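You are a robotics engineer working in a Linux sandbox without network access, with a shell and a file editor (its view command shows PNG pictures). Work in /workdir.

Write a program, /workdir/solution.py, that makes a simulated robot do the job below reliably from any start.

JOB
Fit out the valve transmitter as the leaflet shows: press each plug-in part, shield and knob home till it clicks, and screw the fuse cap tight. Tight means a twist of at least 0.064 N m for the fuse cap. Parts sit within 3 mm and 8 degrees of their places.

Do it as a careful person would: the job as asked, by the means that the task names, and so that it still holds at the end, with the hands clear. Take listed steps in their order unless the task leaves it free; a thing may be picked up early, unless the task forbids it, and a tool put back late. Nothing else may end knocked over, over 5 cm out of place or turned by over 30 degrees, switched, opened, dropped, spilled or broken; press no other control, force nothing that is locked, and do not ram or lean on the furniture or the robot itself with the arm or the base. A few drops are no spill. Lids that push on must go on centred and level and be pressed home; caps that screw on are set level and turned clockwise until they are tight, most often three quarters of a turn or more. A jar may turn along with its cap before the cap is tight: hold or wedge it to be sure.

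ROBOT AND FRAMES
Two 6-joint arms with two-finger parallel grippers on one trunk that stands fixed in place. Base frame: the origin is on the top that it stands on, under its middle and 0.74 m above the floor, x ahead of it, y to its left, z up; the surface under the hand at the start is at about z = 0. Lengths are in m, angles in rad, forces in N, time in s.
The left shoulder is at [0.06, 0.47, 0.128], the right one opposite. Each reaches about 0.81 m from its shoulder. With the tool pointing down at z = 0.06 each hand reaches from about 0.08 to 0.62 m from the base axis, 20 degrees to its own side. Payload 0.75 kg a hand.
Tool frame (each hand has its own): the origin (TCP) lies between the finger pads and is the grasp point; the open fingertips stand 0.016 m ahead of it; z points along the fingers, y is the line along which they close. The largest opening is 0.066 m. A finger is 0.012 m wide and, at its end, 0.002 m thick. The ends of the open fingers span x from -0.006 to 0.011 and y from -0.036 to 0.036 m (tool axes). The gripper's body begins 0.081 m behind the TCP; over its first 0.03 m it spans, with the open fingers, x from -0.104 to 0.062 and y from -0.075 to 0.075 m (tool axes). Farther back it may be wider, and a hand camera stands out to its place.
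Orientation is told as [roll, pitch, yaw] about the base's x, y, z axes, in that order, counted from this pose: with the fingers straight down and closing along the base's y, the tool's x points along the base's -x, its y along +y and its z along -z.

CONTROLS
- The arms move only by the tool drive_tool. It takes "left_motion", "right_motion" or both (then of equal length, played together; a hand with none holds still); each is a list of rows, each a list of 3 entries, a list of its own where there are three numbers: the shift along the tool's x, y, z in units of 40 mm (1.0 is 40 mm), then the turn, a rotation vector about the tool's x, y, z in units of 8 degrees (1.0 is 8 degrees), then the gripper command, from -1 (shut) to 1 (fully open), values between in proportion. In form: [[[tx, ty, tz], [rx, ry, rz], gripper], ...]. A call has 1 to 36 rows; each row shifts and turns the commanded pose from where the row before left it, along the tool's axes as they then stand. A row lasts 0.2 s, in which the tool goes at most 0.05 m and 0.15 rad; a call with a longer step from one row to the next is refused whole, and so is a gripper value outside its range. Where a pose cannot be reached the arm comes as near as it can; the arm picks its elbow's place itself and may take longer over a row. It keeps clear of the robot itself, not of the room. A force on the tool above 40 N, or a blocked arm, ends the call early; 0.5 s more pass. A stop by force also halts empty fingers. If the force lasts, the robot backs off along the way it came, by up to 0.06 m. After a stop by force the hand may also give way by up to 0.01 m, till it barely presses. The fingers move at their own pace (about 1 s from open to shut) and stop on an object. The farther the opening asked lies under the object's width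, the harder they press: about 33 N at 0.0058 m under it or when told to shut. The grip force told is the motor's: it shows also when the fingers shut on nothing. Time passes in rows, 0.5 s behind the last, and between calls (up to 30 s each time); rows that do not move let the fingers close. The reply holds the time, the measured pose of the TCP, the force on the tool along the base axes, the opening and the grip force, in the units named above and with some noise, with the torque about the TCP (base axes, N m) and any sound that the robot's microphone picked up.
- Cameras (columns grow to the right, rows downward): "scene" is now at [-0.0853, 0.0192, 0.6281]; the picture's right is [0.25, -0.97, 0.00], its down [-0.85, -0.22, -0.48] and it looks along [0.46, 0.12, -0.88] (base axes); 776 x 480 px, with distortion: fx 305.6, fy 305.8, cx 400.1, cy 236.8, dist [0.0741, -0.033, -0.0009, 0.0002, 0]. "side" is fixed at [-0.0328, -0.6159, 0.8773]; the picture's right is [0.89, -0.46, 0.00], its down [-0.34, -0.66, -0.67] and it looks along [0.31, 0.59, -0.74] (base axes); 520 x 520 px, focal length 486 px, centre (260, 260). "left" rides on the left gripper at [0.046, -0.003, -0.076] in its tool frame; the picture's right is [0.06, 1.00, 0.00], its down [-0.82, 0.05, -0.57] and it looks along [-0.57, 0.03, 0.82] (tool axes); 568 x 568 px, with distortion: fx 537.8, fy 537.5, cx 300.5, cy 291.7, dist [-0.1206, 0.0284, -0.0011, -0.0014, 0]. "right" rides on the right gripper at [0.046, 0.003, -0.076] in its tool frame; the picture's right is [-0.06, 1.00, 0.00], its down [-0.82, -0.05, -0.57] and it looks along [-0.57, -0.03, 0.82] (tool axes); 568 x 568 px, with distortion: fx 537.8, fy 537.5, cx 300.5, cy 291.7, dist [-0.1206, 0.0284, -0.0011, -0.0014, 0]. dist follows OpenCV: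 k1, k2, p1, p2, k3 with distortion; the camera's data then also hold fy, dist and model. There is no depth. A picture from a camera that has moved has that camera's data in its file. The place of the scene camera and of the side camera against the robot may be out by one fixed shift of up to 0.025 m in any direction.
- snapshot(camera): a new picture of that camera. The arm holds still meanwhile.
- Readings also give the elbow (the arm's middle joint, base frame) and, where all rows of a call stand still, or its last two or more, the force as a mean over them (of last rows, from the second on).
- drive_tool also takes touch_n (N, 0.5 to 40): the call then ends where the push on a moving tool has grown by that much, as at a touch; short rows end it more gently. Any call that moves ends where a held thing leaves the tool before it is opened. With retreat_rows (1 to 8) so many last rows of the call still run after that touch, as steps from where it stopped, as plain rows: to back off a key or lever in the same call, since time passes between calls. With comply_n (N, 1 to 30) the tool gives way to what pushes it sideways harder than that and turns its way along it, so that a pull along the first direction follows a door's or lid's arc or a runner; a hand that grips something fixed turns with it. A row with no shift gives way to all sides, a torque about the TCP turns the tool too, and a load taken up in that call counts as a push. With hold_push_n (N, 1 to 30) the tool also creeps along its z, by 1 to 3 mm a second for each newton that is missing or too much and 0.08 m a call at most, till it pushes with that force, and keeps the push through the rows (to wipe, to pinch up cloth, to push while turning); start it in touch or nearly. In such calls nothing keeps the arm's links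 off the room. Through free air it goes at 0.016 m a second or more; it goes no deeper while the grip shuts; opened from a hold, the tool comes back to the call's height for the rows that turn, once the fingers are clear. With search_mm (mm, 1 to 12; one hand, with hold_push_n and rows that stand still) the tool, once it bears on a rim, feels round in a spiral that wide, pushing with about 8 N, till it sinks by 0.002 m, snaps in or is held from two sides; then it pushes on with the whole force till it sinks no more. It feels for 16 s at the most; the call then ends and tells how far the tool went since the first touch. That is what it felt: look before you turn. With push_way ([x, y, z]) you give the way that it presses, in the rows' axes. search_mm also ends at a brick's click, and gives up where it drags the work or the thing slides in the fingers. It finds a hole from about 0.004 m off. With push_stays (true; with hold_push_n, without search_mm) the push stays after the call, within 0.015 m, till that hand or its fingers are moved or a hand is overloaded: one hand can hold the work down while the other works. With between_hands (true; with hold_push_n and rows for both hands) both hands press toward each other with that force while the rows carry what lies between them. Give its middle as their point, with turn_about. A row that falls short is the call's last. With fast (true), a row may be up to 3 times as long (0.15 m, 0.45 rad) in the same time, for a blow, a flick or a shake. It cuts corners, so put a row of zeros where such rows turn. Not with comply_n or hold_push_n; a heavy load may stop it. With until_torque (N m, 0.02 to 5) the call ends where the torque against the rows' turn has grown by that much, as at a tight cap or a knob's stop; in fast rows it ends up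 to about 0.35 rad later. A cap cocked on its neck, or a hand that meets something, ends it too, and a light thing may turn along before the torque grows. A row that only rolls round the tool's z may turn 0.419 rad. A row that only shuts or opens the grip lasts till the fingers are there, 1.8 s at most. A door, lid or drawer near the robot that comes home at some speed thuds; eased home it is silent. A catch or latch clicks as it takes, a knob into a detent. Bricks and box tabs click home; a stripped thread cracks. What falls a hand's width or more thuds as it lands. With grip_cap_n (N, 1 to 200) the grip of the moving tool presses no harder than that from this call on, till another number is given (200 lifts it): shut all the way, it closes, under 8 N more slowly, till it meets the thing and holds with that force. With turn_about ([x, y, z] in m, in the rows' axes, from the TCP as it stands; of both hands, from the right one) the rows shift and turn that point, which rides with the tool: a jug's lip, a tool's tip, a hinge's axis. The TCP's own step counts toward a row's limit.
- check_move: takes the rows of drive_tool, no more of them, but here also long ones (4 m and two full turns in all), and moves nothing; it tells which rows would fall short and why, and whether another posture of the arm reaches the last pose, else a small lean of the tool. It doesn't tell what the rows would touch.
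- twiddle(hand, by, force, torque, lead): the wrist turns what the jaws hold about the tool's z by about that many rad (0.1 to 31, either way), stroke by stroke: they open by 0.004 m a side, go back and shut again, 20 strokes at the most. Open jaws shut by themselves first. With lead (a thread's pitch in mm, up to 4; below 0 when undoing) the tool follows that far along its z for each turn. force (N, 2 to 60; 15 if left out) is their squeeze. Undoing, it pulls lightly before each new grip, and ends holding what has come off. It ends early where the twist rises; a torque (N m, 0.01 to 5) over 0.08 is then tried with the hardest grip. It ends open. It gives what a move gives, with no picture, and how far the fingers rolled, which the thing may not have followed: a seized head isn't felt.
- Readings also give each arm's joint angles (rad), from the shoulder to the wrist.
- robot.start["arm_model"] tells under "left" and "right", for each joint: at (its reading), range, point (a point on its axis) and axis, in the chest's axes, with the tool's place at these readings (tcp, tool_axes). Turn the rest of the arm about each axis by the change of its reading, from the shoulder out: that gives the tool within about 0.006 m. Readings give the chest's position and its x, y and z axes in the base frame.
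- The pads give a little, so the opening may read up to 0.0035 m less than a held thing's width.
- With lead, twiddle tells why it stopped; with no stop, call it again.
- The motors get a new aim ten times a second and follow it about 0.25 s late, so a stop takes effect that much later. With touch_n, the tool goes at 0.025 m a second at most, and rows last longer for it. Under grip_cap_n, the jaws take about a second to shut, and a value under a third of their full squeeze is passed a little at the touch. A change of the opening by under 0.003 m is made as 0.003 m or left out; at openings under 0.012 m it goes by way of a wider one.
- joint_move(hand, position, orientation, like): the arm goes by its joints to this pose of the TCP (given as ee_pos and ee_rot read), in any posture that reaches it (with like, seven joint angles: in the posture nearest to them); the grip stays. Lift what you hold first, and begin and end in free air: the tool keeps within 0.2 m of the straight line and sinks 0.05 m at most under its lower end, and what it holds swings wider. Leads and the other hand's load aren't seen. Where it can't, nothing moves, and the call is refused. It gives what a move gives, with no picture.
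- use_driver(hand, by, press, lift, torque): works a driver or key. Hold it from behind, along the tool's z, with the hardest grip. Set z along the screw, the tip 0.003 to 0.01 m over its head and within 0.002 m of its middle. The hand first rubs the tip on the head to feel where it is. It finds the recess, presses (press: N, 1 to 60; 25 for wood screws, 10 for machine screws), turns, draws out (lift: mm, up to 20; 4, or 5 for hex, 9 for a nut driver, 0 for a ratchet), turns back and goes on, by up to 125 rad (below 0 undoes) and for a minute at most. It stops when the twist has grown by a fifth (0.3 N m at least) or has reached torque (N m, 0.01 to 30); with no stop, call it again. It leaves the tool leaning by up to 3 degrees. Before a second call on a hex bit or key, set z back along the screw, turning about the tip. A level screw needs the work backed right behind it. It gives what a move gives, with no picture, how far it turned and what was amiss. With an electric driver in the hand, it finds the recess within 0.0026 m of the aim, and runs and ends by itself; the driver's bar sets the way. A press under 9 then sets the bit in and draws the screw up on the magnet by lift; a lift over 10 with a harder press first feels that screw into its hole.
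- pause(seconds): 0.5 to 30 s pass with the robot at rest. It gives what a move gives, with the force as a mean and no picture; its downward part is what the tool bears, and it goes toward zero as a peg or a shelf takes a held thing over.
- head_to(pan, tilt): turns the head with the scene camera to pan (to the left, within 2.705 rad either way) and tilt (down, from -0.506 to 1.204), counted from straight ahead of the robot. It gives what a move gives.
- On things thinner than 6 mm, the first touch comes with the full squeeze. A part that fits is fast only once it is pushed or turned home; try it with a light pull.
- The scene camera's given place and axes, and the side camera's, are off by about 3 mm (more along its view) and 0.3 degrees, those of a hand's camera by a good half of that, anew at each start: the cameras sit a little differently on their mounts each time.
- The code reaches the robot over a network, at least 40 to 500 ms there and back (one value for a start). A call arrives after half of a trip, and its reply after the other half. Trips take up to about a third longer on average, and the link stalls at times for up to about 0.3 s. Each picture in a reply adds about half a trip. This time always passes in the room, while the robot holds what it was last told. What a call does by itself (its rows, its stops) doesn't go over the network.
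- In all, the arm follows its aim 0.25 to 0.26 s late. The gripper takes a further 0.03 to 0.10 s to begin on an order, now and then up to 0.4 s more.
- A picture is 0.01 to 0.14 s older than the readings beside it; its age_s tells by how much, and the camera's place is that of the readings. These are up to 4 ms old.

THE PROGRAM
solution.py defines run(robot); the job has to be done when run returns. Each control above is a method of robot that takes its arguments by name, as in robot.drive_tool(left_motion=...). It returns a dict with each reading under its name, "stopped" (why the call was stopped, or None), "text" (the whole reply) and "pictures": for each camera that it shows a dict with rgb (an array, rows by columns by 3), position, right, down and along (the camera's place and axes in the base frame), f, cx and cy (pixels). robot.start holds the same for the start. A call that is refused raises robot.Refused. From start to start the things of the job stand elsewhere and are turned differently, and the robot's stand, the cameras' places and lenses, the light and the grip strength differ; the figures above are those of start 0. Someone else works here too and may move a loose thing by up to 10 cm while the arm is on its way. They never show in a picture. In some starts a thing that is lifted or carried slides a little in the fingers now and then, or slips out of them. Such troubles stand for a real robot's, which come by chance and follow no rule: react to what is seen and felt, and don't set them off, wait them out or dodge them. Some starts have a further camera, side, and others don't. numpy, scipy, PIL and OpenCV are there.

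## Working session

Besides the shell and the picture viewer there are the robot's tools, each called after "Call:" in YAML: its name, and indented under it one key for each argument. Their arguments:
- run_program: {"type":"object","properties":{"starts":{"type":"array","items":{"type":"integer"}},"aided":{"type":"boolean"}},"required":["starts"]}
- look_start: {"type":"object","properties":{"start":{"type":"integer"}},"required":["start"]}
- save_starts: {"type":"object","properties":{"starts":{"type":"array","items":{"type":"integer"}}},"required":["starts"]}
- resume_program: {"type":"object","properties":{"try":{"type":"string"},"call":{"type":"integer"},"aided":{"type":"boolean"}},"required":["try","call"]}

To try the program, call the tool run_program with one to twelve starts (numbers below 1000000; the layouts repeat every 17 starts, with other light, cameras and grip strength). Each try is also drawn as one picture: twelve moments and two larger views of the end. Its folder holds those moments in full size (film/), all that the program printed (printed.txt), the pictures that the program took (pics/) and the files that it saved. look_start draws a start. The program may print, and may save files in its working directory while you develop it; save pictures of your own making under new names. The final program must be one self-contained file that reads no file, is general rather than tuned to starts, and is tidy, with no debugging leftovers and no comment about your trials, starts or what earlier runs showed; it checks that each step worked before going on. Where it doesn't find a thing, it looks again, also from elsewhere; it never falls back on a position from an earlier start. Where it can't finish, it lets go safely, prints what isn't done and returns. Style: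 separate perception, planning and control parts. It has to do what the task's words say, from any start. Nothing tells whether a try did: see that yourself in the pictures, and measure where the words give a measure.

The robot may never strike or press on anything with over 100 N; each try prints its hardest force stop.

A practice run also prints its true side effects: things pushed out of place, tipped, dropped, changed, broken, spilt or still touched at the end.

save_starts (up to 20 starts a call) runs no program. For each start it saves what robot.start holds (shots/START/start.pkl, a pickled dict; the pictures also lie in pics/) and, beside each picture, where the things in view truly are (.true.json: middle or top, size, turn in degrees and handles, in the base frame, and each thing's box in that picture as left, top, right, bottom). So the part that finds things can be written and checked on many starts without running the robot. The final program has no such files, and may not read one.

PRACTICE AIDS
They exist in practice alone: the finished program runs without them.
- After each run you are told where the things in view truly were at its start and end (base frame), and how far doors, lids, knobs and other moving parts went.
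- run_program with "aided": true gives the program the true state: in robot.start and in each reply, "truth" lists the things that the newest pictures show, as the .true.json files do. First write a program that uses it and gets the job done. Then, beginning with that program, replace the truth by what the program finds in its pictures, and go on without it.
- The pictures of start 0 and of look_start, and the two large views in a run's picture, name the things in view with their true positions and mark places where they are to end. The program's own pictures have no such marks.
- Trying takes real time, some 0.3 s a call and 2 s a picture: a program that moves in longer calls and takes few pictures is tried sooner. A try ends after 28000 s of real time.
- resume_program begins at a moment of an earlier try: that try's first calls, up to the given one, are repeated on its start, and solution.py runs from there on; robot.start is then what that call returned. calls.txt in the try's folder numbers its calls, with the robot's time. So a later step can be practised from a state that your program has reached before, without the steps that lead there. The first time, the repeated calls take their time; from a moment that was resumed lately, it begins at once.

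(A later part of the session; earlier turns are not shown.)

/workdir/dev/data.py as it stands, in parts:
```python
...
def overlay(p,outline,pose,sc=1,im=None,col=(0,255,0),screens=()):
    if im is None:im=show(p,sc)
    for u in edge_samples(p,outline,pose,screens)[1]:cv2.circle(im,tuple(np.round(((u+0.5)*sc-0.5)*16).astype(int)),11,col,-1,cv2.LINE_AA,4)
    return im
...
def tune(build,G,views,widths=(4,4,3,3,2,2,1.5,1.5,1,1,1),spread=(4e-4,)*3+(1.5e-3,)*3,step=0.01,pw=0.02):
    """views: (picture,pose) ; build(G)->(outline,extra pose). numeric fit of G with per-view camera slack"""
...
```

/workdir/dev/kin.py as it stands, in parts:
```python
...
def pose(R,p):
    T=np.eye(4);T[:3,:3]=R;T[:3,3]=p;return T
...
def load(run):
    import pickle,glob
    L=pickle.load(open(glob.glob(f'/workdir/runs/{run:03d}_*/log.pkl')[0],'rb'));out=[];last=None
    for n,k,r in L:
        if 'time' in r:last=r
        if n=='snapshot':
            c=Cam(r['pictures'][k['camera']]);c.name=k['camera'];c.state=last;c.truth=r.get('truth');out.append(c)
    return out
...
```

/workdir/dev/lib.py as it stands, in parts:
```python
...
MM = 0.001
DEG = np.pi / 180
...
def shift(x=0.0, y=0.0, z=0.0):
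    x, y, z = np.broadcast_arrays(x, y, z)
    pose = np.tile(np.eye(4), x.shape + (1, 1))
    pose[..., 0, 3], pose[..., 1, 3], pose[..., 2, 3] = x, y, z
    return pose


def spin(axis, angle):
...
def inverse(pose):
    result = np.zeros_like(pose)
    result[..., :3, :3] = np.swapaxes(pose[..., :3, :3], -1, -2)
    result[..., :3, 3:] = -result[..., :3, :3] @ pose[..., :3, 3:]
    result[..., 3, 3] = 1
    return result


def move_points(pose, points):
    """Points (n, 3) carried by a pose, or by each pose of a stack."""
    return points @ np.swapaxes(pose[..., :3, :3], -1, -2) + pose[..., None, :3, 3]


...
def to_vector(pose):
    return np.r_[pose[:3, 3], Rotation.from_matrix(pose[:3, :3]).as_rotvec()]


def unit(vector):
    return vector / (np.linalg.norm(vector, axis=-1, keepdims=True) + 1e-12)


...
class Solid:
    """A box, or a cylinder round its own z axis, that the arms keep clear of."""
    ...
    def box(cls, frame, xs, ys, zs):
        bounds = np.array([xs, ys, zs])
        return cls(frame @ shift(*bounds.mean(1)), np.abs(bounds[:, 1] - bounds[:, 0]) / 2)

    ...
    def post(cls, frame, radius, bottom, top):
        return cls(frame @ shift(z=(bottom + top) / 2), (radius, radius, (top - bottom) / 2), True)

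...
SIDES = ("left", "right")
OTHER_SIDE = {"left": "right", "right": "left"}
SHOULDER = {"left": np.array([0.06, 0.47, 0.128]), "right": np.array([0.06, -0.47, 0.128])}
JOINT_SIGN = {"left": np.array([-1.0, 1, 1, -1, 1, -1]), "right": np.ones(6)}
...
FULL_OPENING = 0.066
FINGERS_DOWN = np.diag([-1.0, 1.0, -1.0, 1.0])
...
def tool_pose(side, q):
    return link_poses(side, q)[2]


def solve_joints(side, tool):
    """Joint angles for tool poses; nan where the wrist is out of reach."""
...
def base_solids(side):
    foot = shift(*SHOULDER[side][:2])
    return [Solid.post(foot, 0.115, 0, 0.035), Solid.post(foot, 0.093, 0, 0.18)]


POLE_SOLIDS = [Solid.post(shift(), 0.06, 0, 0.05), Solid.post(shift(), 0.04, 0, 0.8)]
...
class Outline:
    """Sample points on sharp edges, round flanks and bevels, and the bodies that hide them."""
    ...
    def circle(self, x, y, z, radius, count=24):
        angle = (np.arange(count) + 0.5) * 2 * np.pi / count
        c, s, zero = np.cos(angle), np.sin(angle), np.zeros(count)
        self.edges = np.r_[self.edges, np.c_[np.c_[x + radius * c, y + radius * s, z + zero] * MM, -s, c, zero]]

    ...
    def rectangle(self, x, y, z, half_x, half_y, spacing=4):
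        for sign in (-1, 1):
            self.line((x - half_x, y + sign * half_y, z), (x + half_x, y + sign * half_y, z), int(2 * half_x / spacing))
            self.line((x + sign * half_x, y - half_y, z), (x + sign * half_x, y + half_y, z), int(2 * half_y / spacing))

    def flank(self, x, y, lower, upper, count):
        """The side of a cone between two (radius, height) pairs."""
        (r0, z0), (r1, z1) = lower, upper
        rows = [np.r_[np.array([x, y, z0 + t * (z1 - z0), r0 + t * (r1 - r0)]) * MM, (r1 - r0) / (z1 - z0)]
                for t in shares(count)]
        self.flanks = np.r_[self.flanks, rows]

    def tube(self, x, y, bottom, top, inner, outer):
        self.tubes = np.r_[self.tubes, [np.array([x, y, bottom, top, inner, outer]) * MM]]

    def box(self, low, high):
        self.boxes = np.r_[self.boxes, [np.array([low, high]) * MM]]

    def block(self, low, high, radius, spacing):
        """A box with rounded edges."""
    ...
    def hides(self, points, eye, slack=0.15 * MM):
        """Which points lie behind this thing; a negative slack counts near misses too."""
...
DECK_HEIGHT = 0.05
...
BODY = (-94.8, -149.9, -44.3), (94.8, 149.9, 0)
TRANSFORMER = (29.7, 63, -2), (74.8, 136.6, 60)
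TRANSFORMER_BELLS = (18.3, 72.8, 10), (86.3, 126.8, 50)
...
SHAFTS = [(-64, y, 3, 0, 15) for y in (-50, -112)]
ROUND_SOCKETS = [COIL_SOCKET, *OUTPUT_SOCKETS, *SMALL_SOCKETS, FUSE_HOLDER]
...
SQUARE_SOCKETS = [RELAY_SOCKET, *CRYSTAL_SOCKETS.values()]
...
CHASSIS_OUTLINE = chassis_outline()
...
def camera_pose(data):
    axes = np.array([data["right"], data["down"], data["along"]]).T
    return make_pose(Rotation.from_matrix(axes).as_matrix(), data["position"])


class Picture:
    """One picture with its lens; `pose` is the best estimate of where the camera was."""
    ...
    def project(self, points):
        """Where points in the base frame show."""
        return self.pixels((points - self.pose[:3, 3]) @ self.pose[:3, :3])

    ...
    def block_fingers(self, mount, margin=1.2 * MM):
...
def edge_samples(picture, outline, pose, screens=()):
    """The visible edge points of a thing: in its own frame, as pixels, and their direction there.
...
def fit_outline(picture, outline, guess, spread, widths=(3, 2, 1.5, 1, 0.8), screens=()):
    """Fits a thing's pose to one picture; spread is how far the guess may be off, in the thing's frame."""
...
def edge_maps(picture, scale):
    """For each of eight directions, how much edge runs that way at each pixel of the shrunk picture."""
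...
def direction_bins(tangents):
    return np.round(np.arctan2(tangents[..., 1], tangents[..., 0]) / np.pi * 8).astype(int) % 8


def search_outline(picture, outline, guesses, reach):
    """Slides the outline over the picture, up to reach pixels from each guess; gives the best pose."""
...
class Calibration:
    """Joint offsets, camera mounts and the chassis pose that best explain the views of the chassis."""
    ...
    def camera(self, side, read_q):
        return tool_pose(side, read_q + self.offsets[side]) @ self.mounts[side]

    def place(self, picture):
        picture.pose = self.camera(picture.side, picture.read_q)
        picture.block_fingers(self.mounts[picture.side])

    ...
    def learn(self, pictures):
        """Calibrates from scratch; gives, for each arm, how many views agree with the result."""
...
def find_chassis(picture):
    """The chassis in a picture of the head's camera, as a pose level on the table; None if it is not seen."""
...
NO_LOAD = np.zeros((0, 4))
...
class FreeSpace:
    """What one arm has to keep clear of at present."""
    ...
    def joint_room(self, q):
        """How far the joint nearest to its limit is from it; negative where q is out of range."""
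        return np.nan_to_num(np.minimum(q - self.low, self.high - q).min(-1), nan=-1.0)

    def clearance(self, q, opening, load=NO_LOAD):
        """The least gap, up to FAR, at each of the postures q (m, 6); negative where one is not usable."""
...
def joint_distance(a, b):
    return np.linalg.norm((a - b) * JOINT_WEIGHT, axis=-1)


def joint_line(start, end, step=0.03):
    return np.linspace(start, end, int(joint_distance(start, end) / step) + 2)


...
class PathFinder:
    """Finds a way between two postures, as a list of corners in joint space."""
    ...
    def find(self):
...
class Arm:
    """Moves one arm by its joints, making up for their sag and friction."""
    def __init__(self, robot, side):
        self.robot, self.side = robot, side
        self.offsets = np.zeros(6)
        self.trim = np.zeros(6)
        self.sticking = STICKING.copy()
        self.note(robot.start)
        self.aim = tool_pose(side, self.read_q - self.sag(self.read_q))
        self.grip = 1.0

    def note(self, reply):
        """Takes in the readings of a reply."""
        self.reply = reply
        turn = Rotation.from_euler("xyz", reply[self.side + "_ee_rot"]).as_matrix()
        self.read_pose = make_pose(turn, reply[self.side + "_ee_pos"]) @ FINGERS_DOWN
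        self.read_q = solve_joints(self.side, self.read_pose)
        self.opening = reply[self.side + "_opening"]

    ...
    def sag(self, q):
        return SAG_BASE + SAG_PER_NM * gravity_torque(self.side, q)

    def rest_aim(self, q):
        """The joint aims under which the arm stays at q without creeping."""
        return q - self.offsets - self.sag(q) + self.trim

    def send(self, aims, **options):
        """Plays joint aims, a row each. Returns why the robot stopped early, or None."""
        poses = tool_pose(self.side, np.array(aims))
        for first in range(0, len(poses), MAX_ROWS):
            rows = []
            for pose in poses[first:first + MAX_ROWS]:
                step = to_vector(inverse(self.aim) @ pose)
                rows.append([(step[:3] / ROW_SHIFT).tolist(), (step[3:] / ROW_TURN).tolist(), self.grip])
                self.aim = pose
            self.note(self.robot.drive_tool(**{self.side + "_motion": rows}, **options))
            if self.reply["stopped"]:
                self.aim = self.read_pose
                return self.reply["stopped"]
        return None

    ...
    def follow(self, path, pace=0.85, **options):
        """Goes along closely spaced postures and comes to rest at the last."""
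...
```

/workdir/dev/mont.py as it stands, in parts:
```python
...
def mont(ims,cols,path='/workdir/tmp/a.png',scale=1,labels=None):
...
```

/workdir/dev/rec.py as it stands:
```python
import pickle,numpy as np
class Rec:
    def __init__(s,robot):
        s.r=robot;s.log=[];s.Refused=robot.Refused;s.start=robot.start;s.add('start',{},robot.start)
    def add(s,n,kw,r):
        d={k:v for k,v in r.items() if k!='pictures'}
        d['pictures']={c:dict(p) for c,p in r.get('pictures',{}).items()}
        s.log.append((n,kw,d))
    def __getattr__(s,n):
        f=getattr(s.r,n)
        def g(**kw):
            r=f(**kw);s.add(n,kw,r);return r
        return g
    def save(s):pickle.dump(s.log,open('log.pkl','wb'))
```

View /workdir/tmp/a.png

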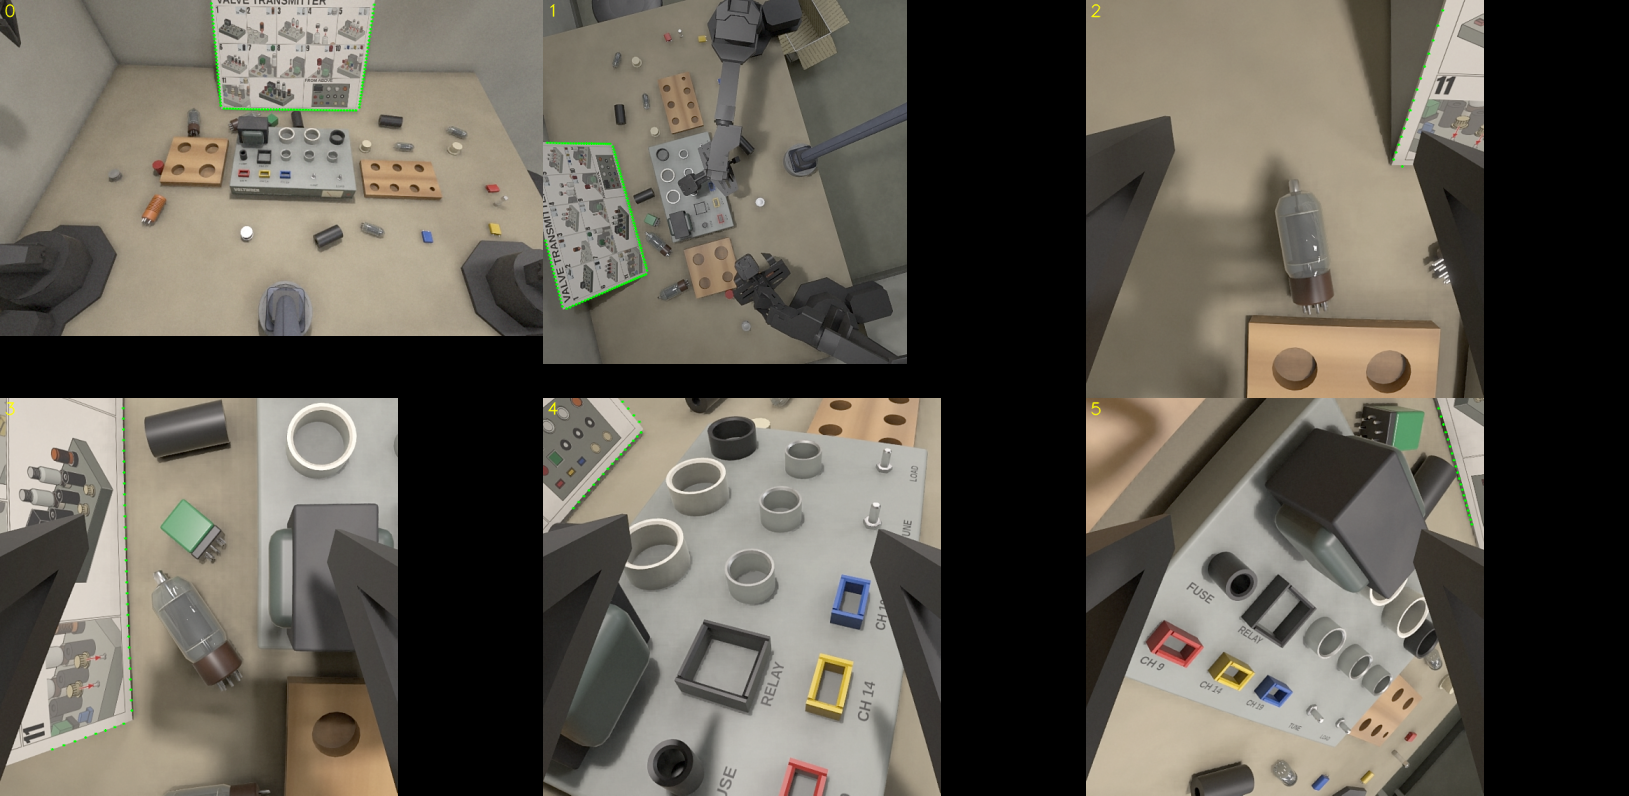

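```bash
cd /workdir/dev; export OMP_NUM_THREADS=1 OPENBLAS_NUM_THREADS=1
cat > t11.py <<'E'
from data import *
from mont import *
cal,P,P5=pickle.load(open('/workdir/tmp/c12.pkl','rb'));C=P5[-54:]
old=pickle.load(open('/workdir/tmp/parts.pkl','rb'))
def o(G):return type('g',(),G)
def lathe(prof,circ):
    s=Outline()
    for a,b in zip(prof,prof[1:]):
        if b[1]-a[1]>1.2:s.flank(0,0,a,b,6)
        if b[1]>a[1]:s.tube(0,0,a[1],b[1],0,min(a[0],b[0]))
    for r,z in circ:s.circle(0,0,z,r,32)
    return s
def stand(g):return shift(g.x*MM,g.y*MM,g.z*MM)
def knob(G):g=o(G);return lathe([(g.r0,0),(g.r0,g.z1),(g.r1,g.z1),(g.r1,g.L)],[(g.r0,0),(g.r0,g.z1),(g.r1,g.L)]),stand(g)
def cap(G):g=o(G);return lathe([(g.r0,0),(g.r0,g.z1),(g.r1,g.z1),(g.r1,g.L)],[(g.r0,0),(g.r1,g.L)]),stand(g)
def cooler(G):g=o(G);return lathe([(g.r0,0),(g.r0,g.z0),(g.r,g.z0),(g.r,g.L)],[(g.r,g.L),(g.r,g.L-g.t),(g.r,g.z0),(g.r,g.z0+g.t)]),stand(g)
def xtal(G):
    g=o(G);s=Outline();s.block((-g.a,-g.b,0),(g.a,g.b,g.L),g.r,2.13)
    for y in(-g.p,g.p):s.flank(0,y,(g.pr,-4),(g.pr,0),3)
    return s,shift(g.x*MM,g.y*MM,g.z*MM)@spin(Z,g.yaw/20)@spin(Y,np.pi/2)
def relay(G):
    g=o(G);s=Outline();s.block((-g.a,-g.a,0),(g.a,g.a,g.L),g.r,3.03);s.rectangle(0,0,g.z1,g.a,g.a,3.03)
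    return s,shift(g.x*MM,g.y*MM,g.z*MM)@spin(Z,g.yaw/20)@spin(Y,np.pi/2)
def init(k):
    G,I,Ms,W=old[k];T=[C[i].pose@M for i,M in zip(I,Ms)];p=np.median([t[:3,3] for t in T],0)*1e3;a=np.arctan2(T[0][1,2],T[0][0,2]);return dict(x=p[0],y=p[1]),a,[C[i] for i in I]
ims=[]
for k,f,G in(('knob',knob,dict(z=0,r0=16,z1=3,r1=12.6,L=20)),('cap',cap,dict(z=0,r0=12.4,z1=20,r1=13.4,L=30.6)),('cooler',cooler,dict(z=0,r0=8,z0=3,r=13,L=18,t=1.5)),('xtal',xtal,dict(z=4.5,a=4.5,b=9.5,L=24,r=1.5,p=6.1,pr=.7)),('relay',relay,dict(z=14,a=14,L=37,r=1.5,z1=7.6))):
    g,a,V=init(k);G.update(g)
    if k in('xtal','relay'):G['yaw']=a*20
    G,ag=tune(f,G,[(p,np.eye(4)) for p in V],widths=(5,4,4,3,3,2,2,1.5,1.5,1.2,1,1),spread=(7e-4,)*3+(1e-3,)*3,pw=.3);print(k,G,round(ag,2));O,E=f(G)
    for p in (V*2)[:4]:
        F=fit_outline(p,O,E,[.001]*3+[.005]*3).pose;u=p.project((E@[0,0,G['L']/2e3,1])[:3])*2.2;x,y=u.astype(int);ims.append(overlay(p,O,F,2.2)[max(y-160,0):y+160,max(x-190,0):x+190])
mont(ims,4)
E
python t11.py
```

```text
knob {'z': 2.32, 'r0': 15.62, 'z1': 0.0, 'r1': 12.09, 'L': 19.05, 'x': 409.25, 'y': -447.22} 0.83
cap {'z': 1.06, 'r0': 12.27, 'z1': 20.0, 'r1': 13.05, 'L': 30.81, 'x': 314.88, 'y': 334.25} 0.8
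cooler {'z': 0.97, 'r0': 8.0, 'z0': 5.26, 'r': 12.78, 'L': 16.71, 't': 0.99, 'x': 148.63, 'y': 92.85} 0.86
xtal {'z': 4.13, 'a': 3.6, 'b': 8.75, 'L': 23.97, 'r': -0.23, 'p': 6.61, 'pr': 0.0, 'x': 171.49, 'y': -314.3, 'yaw': 62.06} 0.86
relay {'z': 13.94, 'a': 13.39, 'L': 37.11, 'r': -0.2, 'z1': 6.53, 'x': 472.38, 'y': 69.52, 'yaw': -14.16} 0.86
```

View /workdir/tmp/a.png

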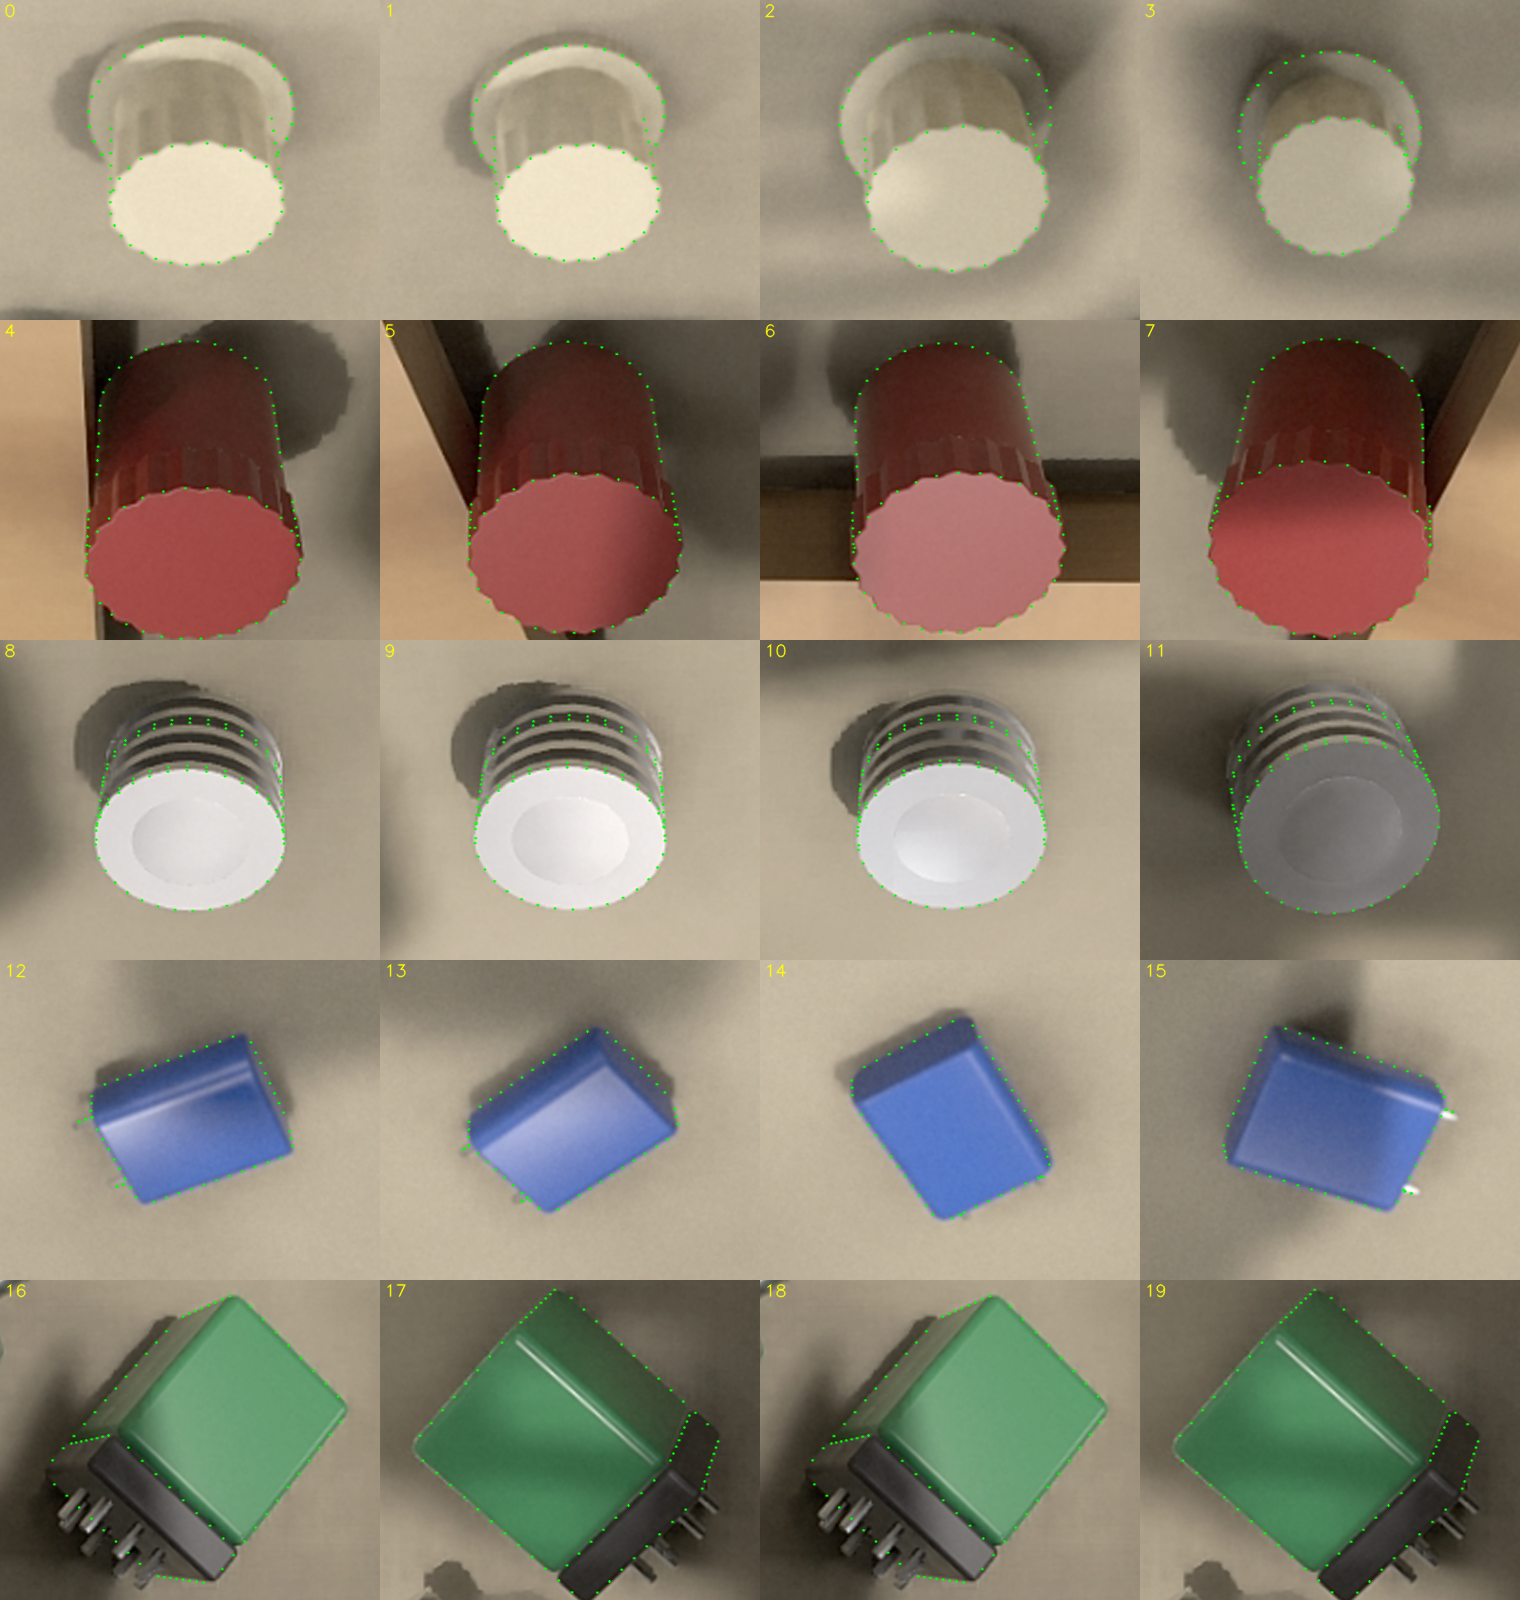

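```bash
cd /workdir/src; cat >> d_chassis.py <<'E'

# What stands round the transmitter, in the same frame: corners of boxes.
RACKS = [((-72, 180, -50), (72, 330, -28.5)), ((-87, -359.5, -50), (17, -179.5, -33))]
WALLS = [((-700, 610, -50), (700, 900, 900)), ((395, -900, -50), (700, 900, 900))]
TABLE = (-330, -600), (380, 600)
# The leaflet's frame lies at the middle of its lower edge, x up the sheet.
LEAFLET_SIZE = 300, 420
LEAFLET_LEAN = 60 * DEG


def box_solid(frame, corners):
    return Solid.box(frame, *np.transpose(corners) * MM)


def chassis_solids(chassis):
    boxes = [(BODY[0][:2] + (-50,), BODY[1]), TRANSFORMER, TRANSFORMER_BELLS, *RACKS, *WALLS]
    boxes += [((x - half_x - wall, y - half_y - wall, 0), (x + half_x + wall, y + half_y + wall, height))
              for x, y, half_x, half_y, wall, height in SQUARE_SOCKETS]
    posts = [Solid.post(chassis @ shift(x * MM, y * MM), outer * MM, 0, height * MM)
             for x, y, outer, _, height in ROUND_SOCKETS + SHAFTS]
    return [box_solid(chassis, corners) for corners in boxes] + posts


def leaflet_solid(leaflet, margin=4):
    length, width = LEAFLET_SIZE
    return box_solid(leaflet, ((-10, -width / 2 - margin, -170), (length + margin, width / 2 + margin, margin)))


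def screen_outline(boxes):
    outline = Outline()
    for corners in boxes:
        outline.box(*corners)
    return outline


def leaflet_outline():
    length, width = LEAFLET_SIZE
    outline = screen_outline([((1, 1 - width / 2, -170), (length - 1, width / 2 - 1, -1))])
    outline.rectangle(length / 2, 0, 0, length / 2, width / 2, 6)
    return outline


LEAFLET_OUTLINE = leaflet_outline()
BULK_OUTLINE = screen_outline([(BODY[0][:2] + (-50,), BODY[1]), TRANSFORMER, TRANSFORMER_BELLS, *RACKS])
E
cat >> h_calibration.py <<'E'


def anchor_head_picture(picture, chassis):
    """Corrects the head camera's place by where it sees the chassis."""
    guesses = shift(z=np.array([-0.025, 0, 0.025])) @ chassis
    guess = search_outline(picture, CHASSIS_OUTLINE, guesses, 50)
    fit = fit_outline(picture, CHASSIS_OUTLINE, guess, [0.02] * 3 + [0.006] * 3)
    if fit.agreement > 0.5:
        picture.pose = chassis @ inverse(fit.pose) @ picture.pose


def find_leaflet(picture, chassis):
    """The leaflet's pose from a picture of the head's camera; None if it is not seen."""
    maps = edge_maps(picture, 2)
    best = (0, None)
    slides = shift(*np.meshgrid(np.arange(-0.06, 0.061, 0.004), np.arange(-0.1, 0.101, 0.004))).reshape(-1, 4, 4)
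    for turn, lean in itertools.product(np.arange(-10, 11, 1.5) * DEG, LEAFLET_LEAN + np.array([-4, 0, 4]) * DEG):
        guess = chassis @ shift(0.2, 0, 0.005 - DECK_HEIGHT) @ spin(Z, turn) @ spin(Y, -lean)
        points, _, tangents = edge_samples(picture, LEAFLET_OUTLINE, guess)
        pixels = picture.project(move_points(slides @ guess, points))
        cells = (np.clip(pixels, 0, picture.size - 2) / 2).astype(int)
        score = (maps[direction_bins(tangents), cells[..., 1], cells[..., 0]] * picture.shows(pixels)).mean(1)
        if score.max() > best[0]:
            best = (score.max(), slides[score.argmax()] @ guess)
    if best[1] is None:
        return None
    fit = fit_outline(picture, LEAFLET_OUTLINE, best[1], [0.002, 0.005, 0.003, 0.02, 0.02, 0.01], (2, 1.5, 1))
    return fit.pose if fit.agreement > 0.6 else None
E
cat > k_bench.py <<'E'


# ======================================================================
# Perception: what is known of the bench
# ======================================================================

UNKNOWN_HEIGHT = 0.045
# Until the chassis and the leaflet are found, the arms stay out of everywhere that they may be.
UNKNOWN_SOLIDS = [Solid.box(shift(), (0.17, 0.48), (-0.22, 0.25), (0, 0.115)),
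                  Solid.box(shift(), (0.46, 0.9), (-0.32, 0.35), (0, 0.14)),
                  Solid.box(shift(), (0.52, 0.9), (-0.32, 0.35), (0, 0.29)),
                  Solid.box(shift(), (-1, 1), (0.585, 0.9), (0, 1)), Solid.box(shift(), (0.68, 1), (-1, 1), (0, 1))]


class Bench:
    def __init__(self):
        self.calibration = None
        self.leaflet = None
        self.surveyed = False
        self.parts = []

    @property
    def chassis(self):
        return self.calibration.chassis

    def fixtures(self):
        if self.leaflet is None:
            return list(UNKNOWN_SOLIDS)
        return chassis_solids(self.chassis) + [leaflet_solid(self.leaflet)]

    def solids(self, without=None):
        """Everything that is in an arm's way."""
        lying_about = [part for part in self.parts if part is not without and part.pose is not None]
        return self.fixtures() + [solid for part in lying_about for solid in part.solids()]

    def screens(self):
        return [(BULK_OUTLINE, self.chassis), (LEAFLET_OUTLINE, self.leaflet)]

    def open_table(self, spacing, margin=0.0):
        """A grid of points just over the table, where there are no fixtures."""
        low, high = np.array(TABLE) * MM
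        x, y = np.meshgrid(np.arange(low[X], high[X], spacing), np.arange(low[Y], high[Y], spacing))
        points = move_points(self.chassis, np.c_[x.ravel(), y.ravel(), np.full(x.size, 0.01 - DECK_HEIGHT)])
        in_leaflet = move_points(inverse(self.leaflet), points)
        free = (in_leaflet[:, X] < 0) | (np.abs(in_leaflet[:, Y]) > LEAFLET_SIZE[1] / 2 * MM)
        for solid in self.fixtures() + POLE_SOLIDS + base_solids("left") + base_solids("right"):
            free &= solid.distance(points) > margin
        return points[free & (points[:, X] > 0)]
E
cat > n_views.py <<'E'


# ======================================================================
# Planning: where to look from
# ======================================================================

def camera_ring(target, distances, tilts, bearings=12, rolls=12):
    """Camera poses that look at a target from above and from all round."""
    grid = np.meshgrid(distances, np.array(tilts) * DEG, np.arange(bearings) * 2 * np.pi / bearings,
                       np.arange(rolls) * 2 * np.pi / rolls)
    distance, tilt, bearing, roll = (column.ravel() for column in grid)
    cameras = shift(*target) @ spin(Z, bearing) @ spin(Y, tilt) @ shift(z=distance) @ spin(X, np.pi) @ spin(Z, roll)
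    return cameras[(tilt > 0) | (bearing == 0)]


def reachable_views(space, mount, cameras):
    """Those cameras that the arm can safely take up, and its postures for them."""
    q = solve_joints(space.side, cameras @ inverse(mount))
    usable = space.joint_room(q) > 0.04
    usable[usable] = space.clearance(q[usable], FULL_OPENING) > 0.015
    return cameras[usable], q[usable]


def nearest_first(start, postures):
    """The postures in an order that makes for a short tour."""
    left, tour = list(postures), []
    while left:
        start = left.pop(int(np.argmin([joint_distance(start, q) for q in left])))
        tour.append(start)
    return tour


def calibration_views(space, mount, chassis, count, taken):
    """Views of the chassis in postures that differ as much as may be."""
    rings = [camera_ring((chassis @ (0, y, 0, 1))[:3], (0.2, 0.26), (15, 35, 50)) for y in (-0.04, 0.04)]
    postures = reachable_views(space, mount, np.concatenate(rings))[1]
    chosen = list(taken)
    for _ in range(min(count, len(postures))):
        unlike = np.linalg.norm((postures[:, None] - chosen) * (2, 1, 1, 1, 1, 0.7), axis=2).min(1)
        chosen.append(postures[unlike.argmax()])
    return chosen[len(taken):]


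def in_sight(picture, cameras, points, screens):
    """For each camera pose, which points it would show well; the picture lends its lens and finger mask."""
    seen = move_points(inverse(cameras), points)
    pixels = picture.pixels(seen)
    shows = seen[..., Z] > 0.05
    for step in ((0, 0), (-22, 0), (22, 0), (0, 22), (0, -22)):
        shows &= picture.shows(pixels + step)
    eyes = cameras[:, :3, 3]
    shows &= unit(eyes[:, None] - points)[..., Z] > np.cos(42 * DEG)
    for outline, pose in screens:
        local = move_points(inverse(pose), points)
        for row, eye in zip(shows, move_points(inverse(pose), eyes)):
            row[row] = ~outline.hides(local[row], eye, -6 * MM)
    return shows


def covering_views(views, sights, wanted, least_gain):
    """Picks views, (camera, item) pairs, until each point is in sight as often as wanted, as far as that goes."""
    wanted, sights, chosen = wanted.copy(), sights.copy(), []
    eyes = np.array([camera[:3, 3] for camera, _ in views])
    while len(views):
        gain = sights @ np.maximum(wanted, 0) ** 2
        best = gain.argmax()
        if gain[best] < least_gain:
            break
        chosen.append(views[best][1])
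        wanted -= sights[best]
        sights[np.linalg.norm(eyes - eyes[best], axis=1) < 0.07] &= ~sights[best]
    return chosen
E
python - <<'E'
s=open('r_arm.py').read()
s=s.replace('''        self.aim = tool_pose(side, self.read_q - self.sag(self.read_q))
        self.grip = 1.0
''','''        self.aim = self.read_pose
        self.grip = 1.0
''')
s=s.replace('''    def send(self, aims''','''    def relax(self):
        """Makes the present posture the commanded one."""
        q = self.rest_aim(self.q)
        aim = tool_pose(self.side, q)
        angles = Rotation.from_matrix((aim @ FINGERS_DOWN)[:3, :3]).as_euler("xyz")
        try:
            self.note(self.robot.joint_move(hand=self.side, position=aim[:3, 3].tolist(), orientation=angles.tolist(),
                                            like=np.insert(q * JOINT_SIGN[self.side], 2, 0).tolist()))
            self.aim = aim
        except self.robot.Refused:
            self.aim = self.read_pose

    def send(self, aims''')
s=s.replace('''            if self.reply["stopped"]:
                self.aim = self.read_pose
                return self.reply["stopped"]
''','''            if self.reply["stopped"] or "out of reach" in self.reply["text"]:
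                self.aim = self.read_pose
                return self.reply["stopped"] or "out of reach"
''')
open('r_arm.py','w').write(s)
E
cat > t_crew.py <<'E'


# ======================================================================
# Control: moving about and looking
# ======================================================================

PARKED = {"left": np.array([0.0, -0.35, 1.55, 0, 1.7, 0]), "right": np.array([-0.3, -0.35, 1.55, 0, 1.7, 0])}


class Trouble(Exception):
    """A step did not work out."""


class Crew:
    """Both arms, with their cameras, at the bench."""

    def __init__(self, robot):
        self.robot = robot
        self.bench = Bench()
        self.arms = {side: Arm(robot, side) for side in SIDES}
        self.last_pictures = {}

    def space(self, side, without=None):
        table_height = 0.0 if self.bench.surveyed else UNKNOWN_HEIGHT
        return FreeSpace(side, self.arms[side].offsets, table_height, self.bench.solids(without),
                         self.arms[OTHER_SIDE[side]].q)

    def travel(self, side, goal, load=NO_LOAD):
        arm = self.arms[side]
        for _ in range(3):
            corners = PathFinder(self.space(side), arm.q, goal, arm.opening, load).find()
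            if corners is None:
                raise Trouble("no free way for the %s arm" % side)
            stopped = arm.follow(np.concatenate([joint_line(a, b) for a, b in zip(corners, corners[1:])]))
            trace("travel", side, len(corners), stopped, (arm.q - goal) * 1e3)
            if not stopped and np.abs(arm.q - goal).max() < 0.04:
                return
            arm.relax()
        raise Trouble("the %s arm does not get through" % side)

    def park(self, side):
        if joint_distance(self.arms[side].q, PARKED[side]) > 0.15:
            self.travel(side, PARKED[side])

    def snap(self, side):
        arm = self.arms[side]
        picture = Picture(self.robot.snapshot(camera=side)["pictures"][side], side, arm.read_q, arm.opening)
        self.bench.calibration.place(picture)
        self.last_pictures[side] = picture
        return picture

    def tour(self, side, postures):
        """Takes a picture in each of the postures that the arm gets to."""
        pictures = []
        for q in nearest_first(self.arms[side].q, postures):
            try:
                self.park(OTHER_SIDE[side])
                self.travel(side, q)
                pictures.append(self.snap(side))
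            except Trouble:
                continue
        return pictures

    def head_picture(self, pan, tilt):
        self.robot.head_to(pan=pan, tilt=tilt)
        return Picture(self.robot.snapshot(camera="scene")["pictures"]["scene"])

    def find_fixtures(self):
        """Finds the chassis and the leaflet with the head's camera."""
        mounts = {side: inverse(arm.read_pose) @ camera_pose(self.robot.start["pictures"][side])
                  for side, arm in self.arms.items()}
        for side, arm in self.arms.items():
            arm.relax()
            self.park(side)
        for pan, tilt in ((0.04, 0.85), (0.25, 0.95), (-0.2, 0.75), (0.0, 1.05)):
            picture = self.head_picture(pan, tilt)
            chassis = find_chassis(picture)
            if chassis is None:
                continue
            anchor_head_picture(picture, chassis)
            leaflet = find_leaflet(picture, chassis)
            if leaflet is not None:
                self.bench.calibration, self.bench.leaflet = Calibration(mounts, chassis), leaflet
                return
        raise Trouble("the transmitter and its leaflet are not to be seen")

    def calibrate(self):
        """Looks at the chassis from many sides to learn where the hands really are; gives the pictures."""
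        bench, pictures, lacking = self.bench, [], SIDES
        leaflet_from_chassis = inverse(bench.chassis) @ bench.leaflet
        for _ in range(3):
            for side in lacking:
                taken = [PARKED[side]] + [picture.read_q for picture in pictures if picture.side == side]
                self.park(OTHER_SIDE[side])
                views = calibration_views(self.space(side), bench.calibration.mounts[side], bench.chassis, 8, taken)
                pictures += self.tour(side, views)
            agreeing = bench.calibration.learn(pictures)
            trace("calibration", agreeing, to_vector(bench.chassis) * 1e3, bench.calibration.numbers[4:] * 1e3)
            lacking = [side for side in SIDES if agreeing[side] < 6]
            if not lacking:
                bench.leaflet = bench.chassis @ leaflet_from_chassis
                for side, arm in self.arms.items():
                    arm.offsets = bench.calibration.offsets[side]
                return pictures
        raise Trouble("the hand cameras do not agree on where the transmitter is")

    def scan(self, points, times, earlier=()):
        """Takes pictures from above until each of the points has been seen so many times."""
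        bench, views, sights = self.bench, [], []
        wanted = np.full(len(points), times)
        for picture in earlier:
            wanted -= in_sight(picture, picture.pose[None], points, bench.screens())[0]
        targets = np.unique(np.round(points[:, :2] / 0.08), axis=0) * 0.08
        cameras = np.concatenate([camera_ring((x, y, 0), (0.33,), (0, 20), 4, 6) for x, y in targets])
        for side in SIDES:
            space = FreeSpace(side, self.arms[side].offsets, UNKNOWN_HEIGHT, bench.solids(), PARKED[OTHER_SIDE[side]])
            own = cameras[cameras[:, Y, 3] * np.sign(SHOULDER[side][Y]) > -0.05]
            poses, postures = reachable_views(space, bench.calibration.mounts[side], own)
            views += [(pose, (side, q)) for pose, q in zip(poses, postures)]
            lens = self.last_pictures[side]
            lens.opening = FULL_OPENING
            lens.block_fingers(bench.calibration.mounts[side])
            sights.append(in_sight(lens, poses, points, bench.screens()))
        chosen = covering_views(views, np.concatenate(sights), wanted, 8)
        order = sorted(SIDES, key=lambda side: -joint_distance(self.arms[side].q, PARKED[side]))
        return [picture for side in order for picture in self.tour(side, [q for s, q in chosen if s == side])]
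E
cd ../dev; cat > build.py <<'E'
import glob,sys,ast
TRACE='''

import time as _time
_OUT=[]
def trace(*a):
    if not _OUT:_OUT.append(open("out.txt","a"))
    with np.printoptions(precision=1,suppress=True,linewidth=250):print(*[round(float(x),3) if isinstance(x,(float,np.floating)) else x for x in a],file=_OUT[0],flush=True)
'''
def source():
    return ''.join(open(f).read() for f in sorted(glob.glob('/workdir/src/[a-z]_*.py')))
def strip(s):
    lines=s.split('\n');drop=set()
    for n in ast.walk(ast.parse(s)):
        if isinstance(n,ast.Expr) and isinstance(n.value,ast.Call) and getattr(n.value.func,'id','')=='trace':drop|=set(range(n.lineno-1,n.end_lineno))
    return '\n'.join(l for i,l in enumerate(lines) if i not in drop)
if __name__=='__main__':
    s=source()
    open('/workdir/dev/lib.py','w').write(s+'\n\nVERBOSE=[]\ndef trace(*a):\n    if VERBOSE:\n        with np.printoptions(precision=1,suppress=True,linewidth=250):print(*[round(float(x),3) if isinstance(x,(float,np.floating)) else x for x in a])\n')
    if len(sys.argv)>1:
        open('/workdir/solution.py','w').write(strip(s) if sys.argv[1]=='final' else s+TRACE+'\n\n'+open(sys.argv[1]).read())
E
cat > x4.py <<'E'
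import sys;sys.path.insert(0,'/workdir/dev')
from rec import Rec
def run(robot):
    robot=Rec(robot)
    try:
        c=Crew(robot);c.find_fixtures();trace('leaflet',to_vector(inverse(c.bench.chassis)@c.bench.leaflet)*1e3,to_vector(c.bench.chassis)*1e3)
        P=c.calibrate();t=_time.time();P2=c.scan(c.bench.open_table(0.02),2,P);trace(len(P),len(P2),_time.time()-t)
        for s in SIDES:c.park(s)
    finally:robot.save()
E
python build.py x4.py
```

```text
(no output)
```

Call:
run_program:
  starts: [0,2]

```text
start 0: the program ran to its end; ended at 324 s after 108 calls; force stops 0; side effects: none; picture: runs/013_start0/film.png
truly, at the start (base frame, m): anode cooler middle [0.233, 0.463, 0.009], turned -68.0 degrees; anode cooler middle [0.364, 0.475, 0.009], turned 40.0 degrees; cartridge fuse middle [0.209, -0.063, 0.019], turned -1.0 degrees; output valve middle [0.466, 0.317, 0.021], turned 21.0 degrees; output valve middle [0.225, 0.368, 0.018], turned -106.0 degrees; tank coil middle [0.481, 0.246, 0.015], turned 177.0 degrees; antenna relay middle [0.312, 0.423, 0.014], turned 89.0 degrees; small valve middle [0.565, -0.373, 0.01], turned 108.0 degrees; valve shield middle [0.484, -0.22, 0.016], turned 55.0 degrees; small valve middle [0.488, -0.096, 0.01], turned 81.0 degrees; valve shield middle [0.129, -0.13, 0.016], turned 157.0 degrees; small valve middle [0.129, -0.25, 0.01], turned 45.0 degrees; valve shield middle [0.395, -0.261, 0.016], turned -80.0 degrees; red crystal middle [0.336, -0.416, 0.005], turned -82.0 degrees; yellow crystal middle [0.194, -0.167, 0.005], turned -97.0 degrees; blue crystal middle [0.432, -0.157, 0.005], turned 110.0 degrees
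truly, at the end (base frame, m): anode cooler middle [0.233, 0.463, 0.009], turned -68.0 degrees; anode cooler middle [0.364, 0.475, 0.009], turned 40.0 degrees; cartridge fuse middle [0.209, -0.063, 0.019], turned -1.0 degrees; output valve middle [0.466, 0.317, 0.021], turned 21.0 degrees; output valve middle [0.225, 0.368, 0.018], turned -106.0 degrees; tank coil middle [0.481, 0.246, 0.015], turned 177.0 degrees; antenna relay middle [0.312, 0.423, 0.014], turned 89.0 degrees; small valve middle [0.565, -0.373, 0.01], turned 108.0 degrees; valve shield middle [0.484, -0.22, 0.016], turned 55.0 degrees; small valve middle [0.488, -0.096, 0.01], turned 81.0 degrees; valve shield middle [0.129, -0.13, 0.016], turned 157.0 degrees; small valve middle [0.129, -0.25, 0.01], turned 45.0 degrees; valve shield middle [0.395, -0.261, 0.016], turned -80.0 degrees; red crystal middle [0.336, -0.416, 0.005], turned -82.0 degrees; yellow crystal middle [0.194, -0.167, 0.005], turned -97.0 degrees; blue crystal middle [0.432, -0.157, 0.005], turned 110.0 degrees

start 2: the program ran to its end; ended at 296 s after 116 calls; force stops 0; side effects: none; picture: runs/013_start2/film.png
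truly, at the start (base frame, m): anode cooler middle [0.154, 0.082, 0.009], turned -42.0 degrees; anode cooler middle [0.102, 0.158, 0.009], turned -122.0 degrees; cartridge fuse middle [0.207, -0.072, 0.019], turned 34.0 degrees; output valve middle [0.512, 0.434, 0.018], turned -178.0 degrees; output valve middle [0.562, 0.27, 0.018], turned -4.0 degrees; tank coil middle [0.457, 0.177, 0.015], turned -170.0 degrees; antenna relay middle [0.225, 0.43, 0.014], turned -59.0 degrees; small valve middle [0.164, 0.003, 0.01], turned 92.0 degrees; valve shield middle [0.126, -0.31, 0.016], turned 107.0 degrees; small valve middle [0.539, -0.31, 0.01], turned 138.0 degrees; valve shield middle [0.479, -0.185, 0.016], turned 173.0 degrees; small valve middle [0.183, -0.119, 0.01], turned 87.0 degrees; valve shield middle [0.406, -0.298, 0.016], turned -160.0 degrees; red crystal middle [0.481, -0.268, 0.005], turned 84.0 degrees; yellow crystal middle [0.453, -0.353, 0.005], turned 81.0 degrees; blue crystal middle [0.495, -0.143, 0.005], turned 55.0 degrees
truly, at the end (base frame, m): anode cooler middle [0.154, 0.082, 0.009], turned -42.0 degrees; anode cooler middle [0.102, 0.158, 0.009], turned -122.0 degrees; cartridge fuse middle [0.207, -0.072, 0.019], turned 34.0 degrees; output valve middle [0.512, 0.434, 0.018], turned -178.0 degrees; output valve middle [0.562, 0.27, 0.018], turned -4.0 degrees; tank coil middle [0.457, 0.177, 0.015], turned -170.0 degrees; antenna relay middle [0.225, 0.43, 0.014], turned -59.0 degrees; small valve middle [0.164, 0.003, 0.01], turned 92.0 degrees; valve shield middle [0.126, -0.31, 0.016], turned 107.0 degrees; small valve middle [0.539, -0.31, 0.01], turned 138.0 degrees; valve shield middle [0.479, -0.185, 0.016], turned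 173.0 degrees; small valve middle [0.183, -0.119, 0.01], turned 87.0 degrees; valve shield middle [0.406, -0.298, 0.016], turned -160.0 degrees; red crystal middle [0.481, -0.268, 0.005], turned 84.0 degrees; yellow crystal middle [0.453, -0.353, 0.005], turned 81.0 degrees; blue crystal middle [0.495, -0.143, 0.005], turned 55.0 degrees
```

```bash
cd /workdir; for r in runs/013* runs/014*; do grep -v travel $r/out.txt; done; grep travel runs/014*/out.txt | tail -22; du -sh runs/014*; df -h /workdir | tail -1
```

```text
leaflet [  199.5    58.5   -44.2    -7.4 -1056.9   -20.8] [353.3  43.5  50.    0.    0.   16.5]
calibration {'left': np.int64(8), 'right': np.int64(8)} [345.1  40.   50.    0.    0.    6.6] [  9.6   1.2  -3.7 -16.5  29.6   9.6  -1.8  -0.9   1.4  -0.7  -1.2  -0.1  31.5   4.4  -6.  -74.   -4.5 -35.5   1.1   0.4   2.   -1.6   2.7   1. ]
16 31 61.742
leaflet [  194.5   -11.    -45.1     1.7 -1040.2    13.7] [350.4  -4.9  50.    0.    0.    4.4]
calibration {'left': np.int64(6), 'right': np.int64(8)} [348.1 -11.6  49.1   0.    0.    1.1] [  4.8   6.3  -2.   -9.1   1.9   9.    2.2  -1.5   2.   -2.2   0.3  -0.4  13.9   7.1  -1.1 -49.4  -2.   11.   -0.8  -0.4   6.3  -0.8  -1.1  -0.3]
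16 34 59.713
/dev/vda        252G  2.2G   79G   3% /grep: runs/014*/out.txt: No such file or directory
grep: runs/014*/out.txt: No such file or directory
du: cannot access 'runs/014*': No such file or directory
```

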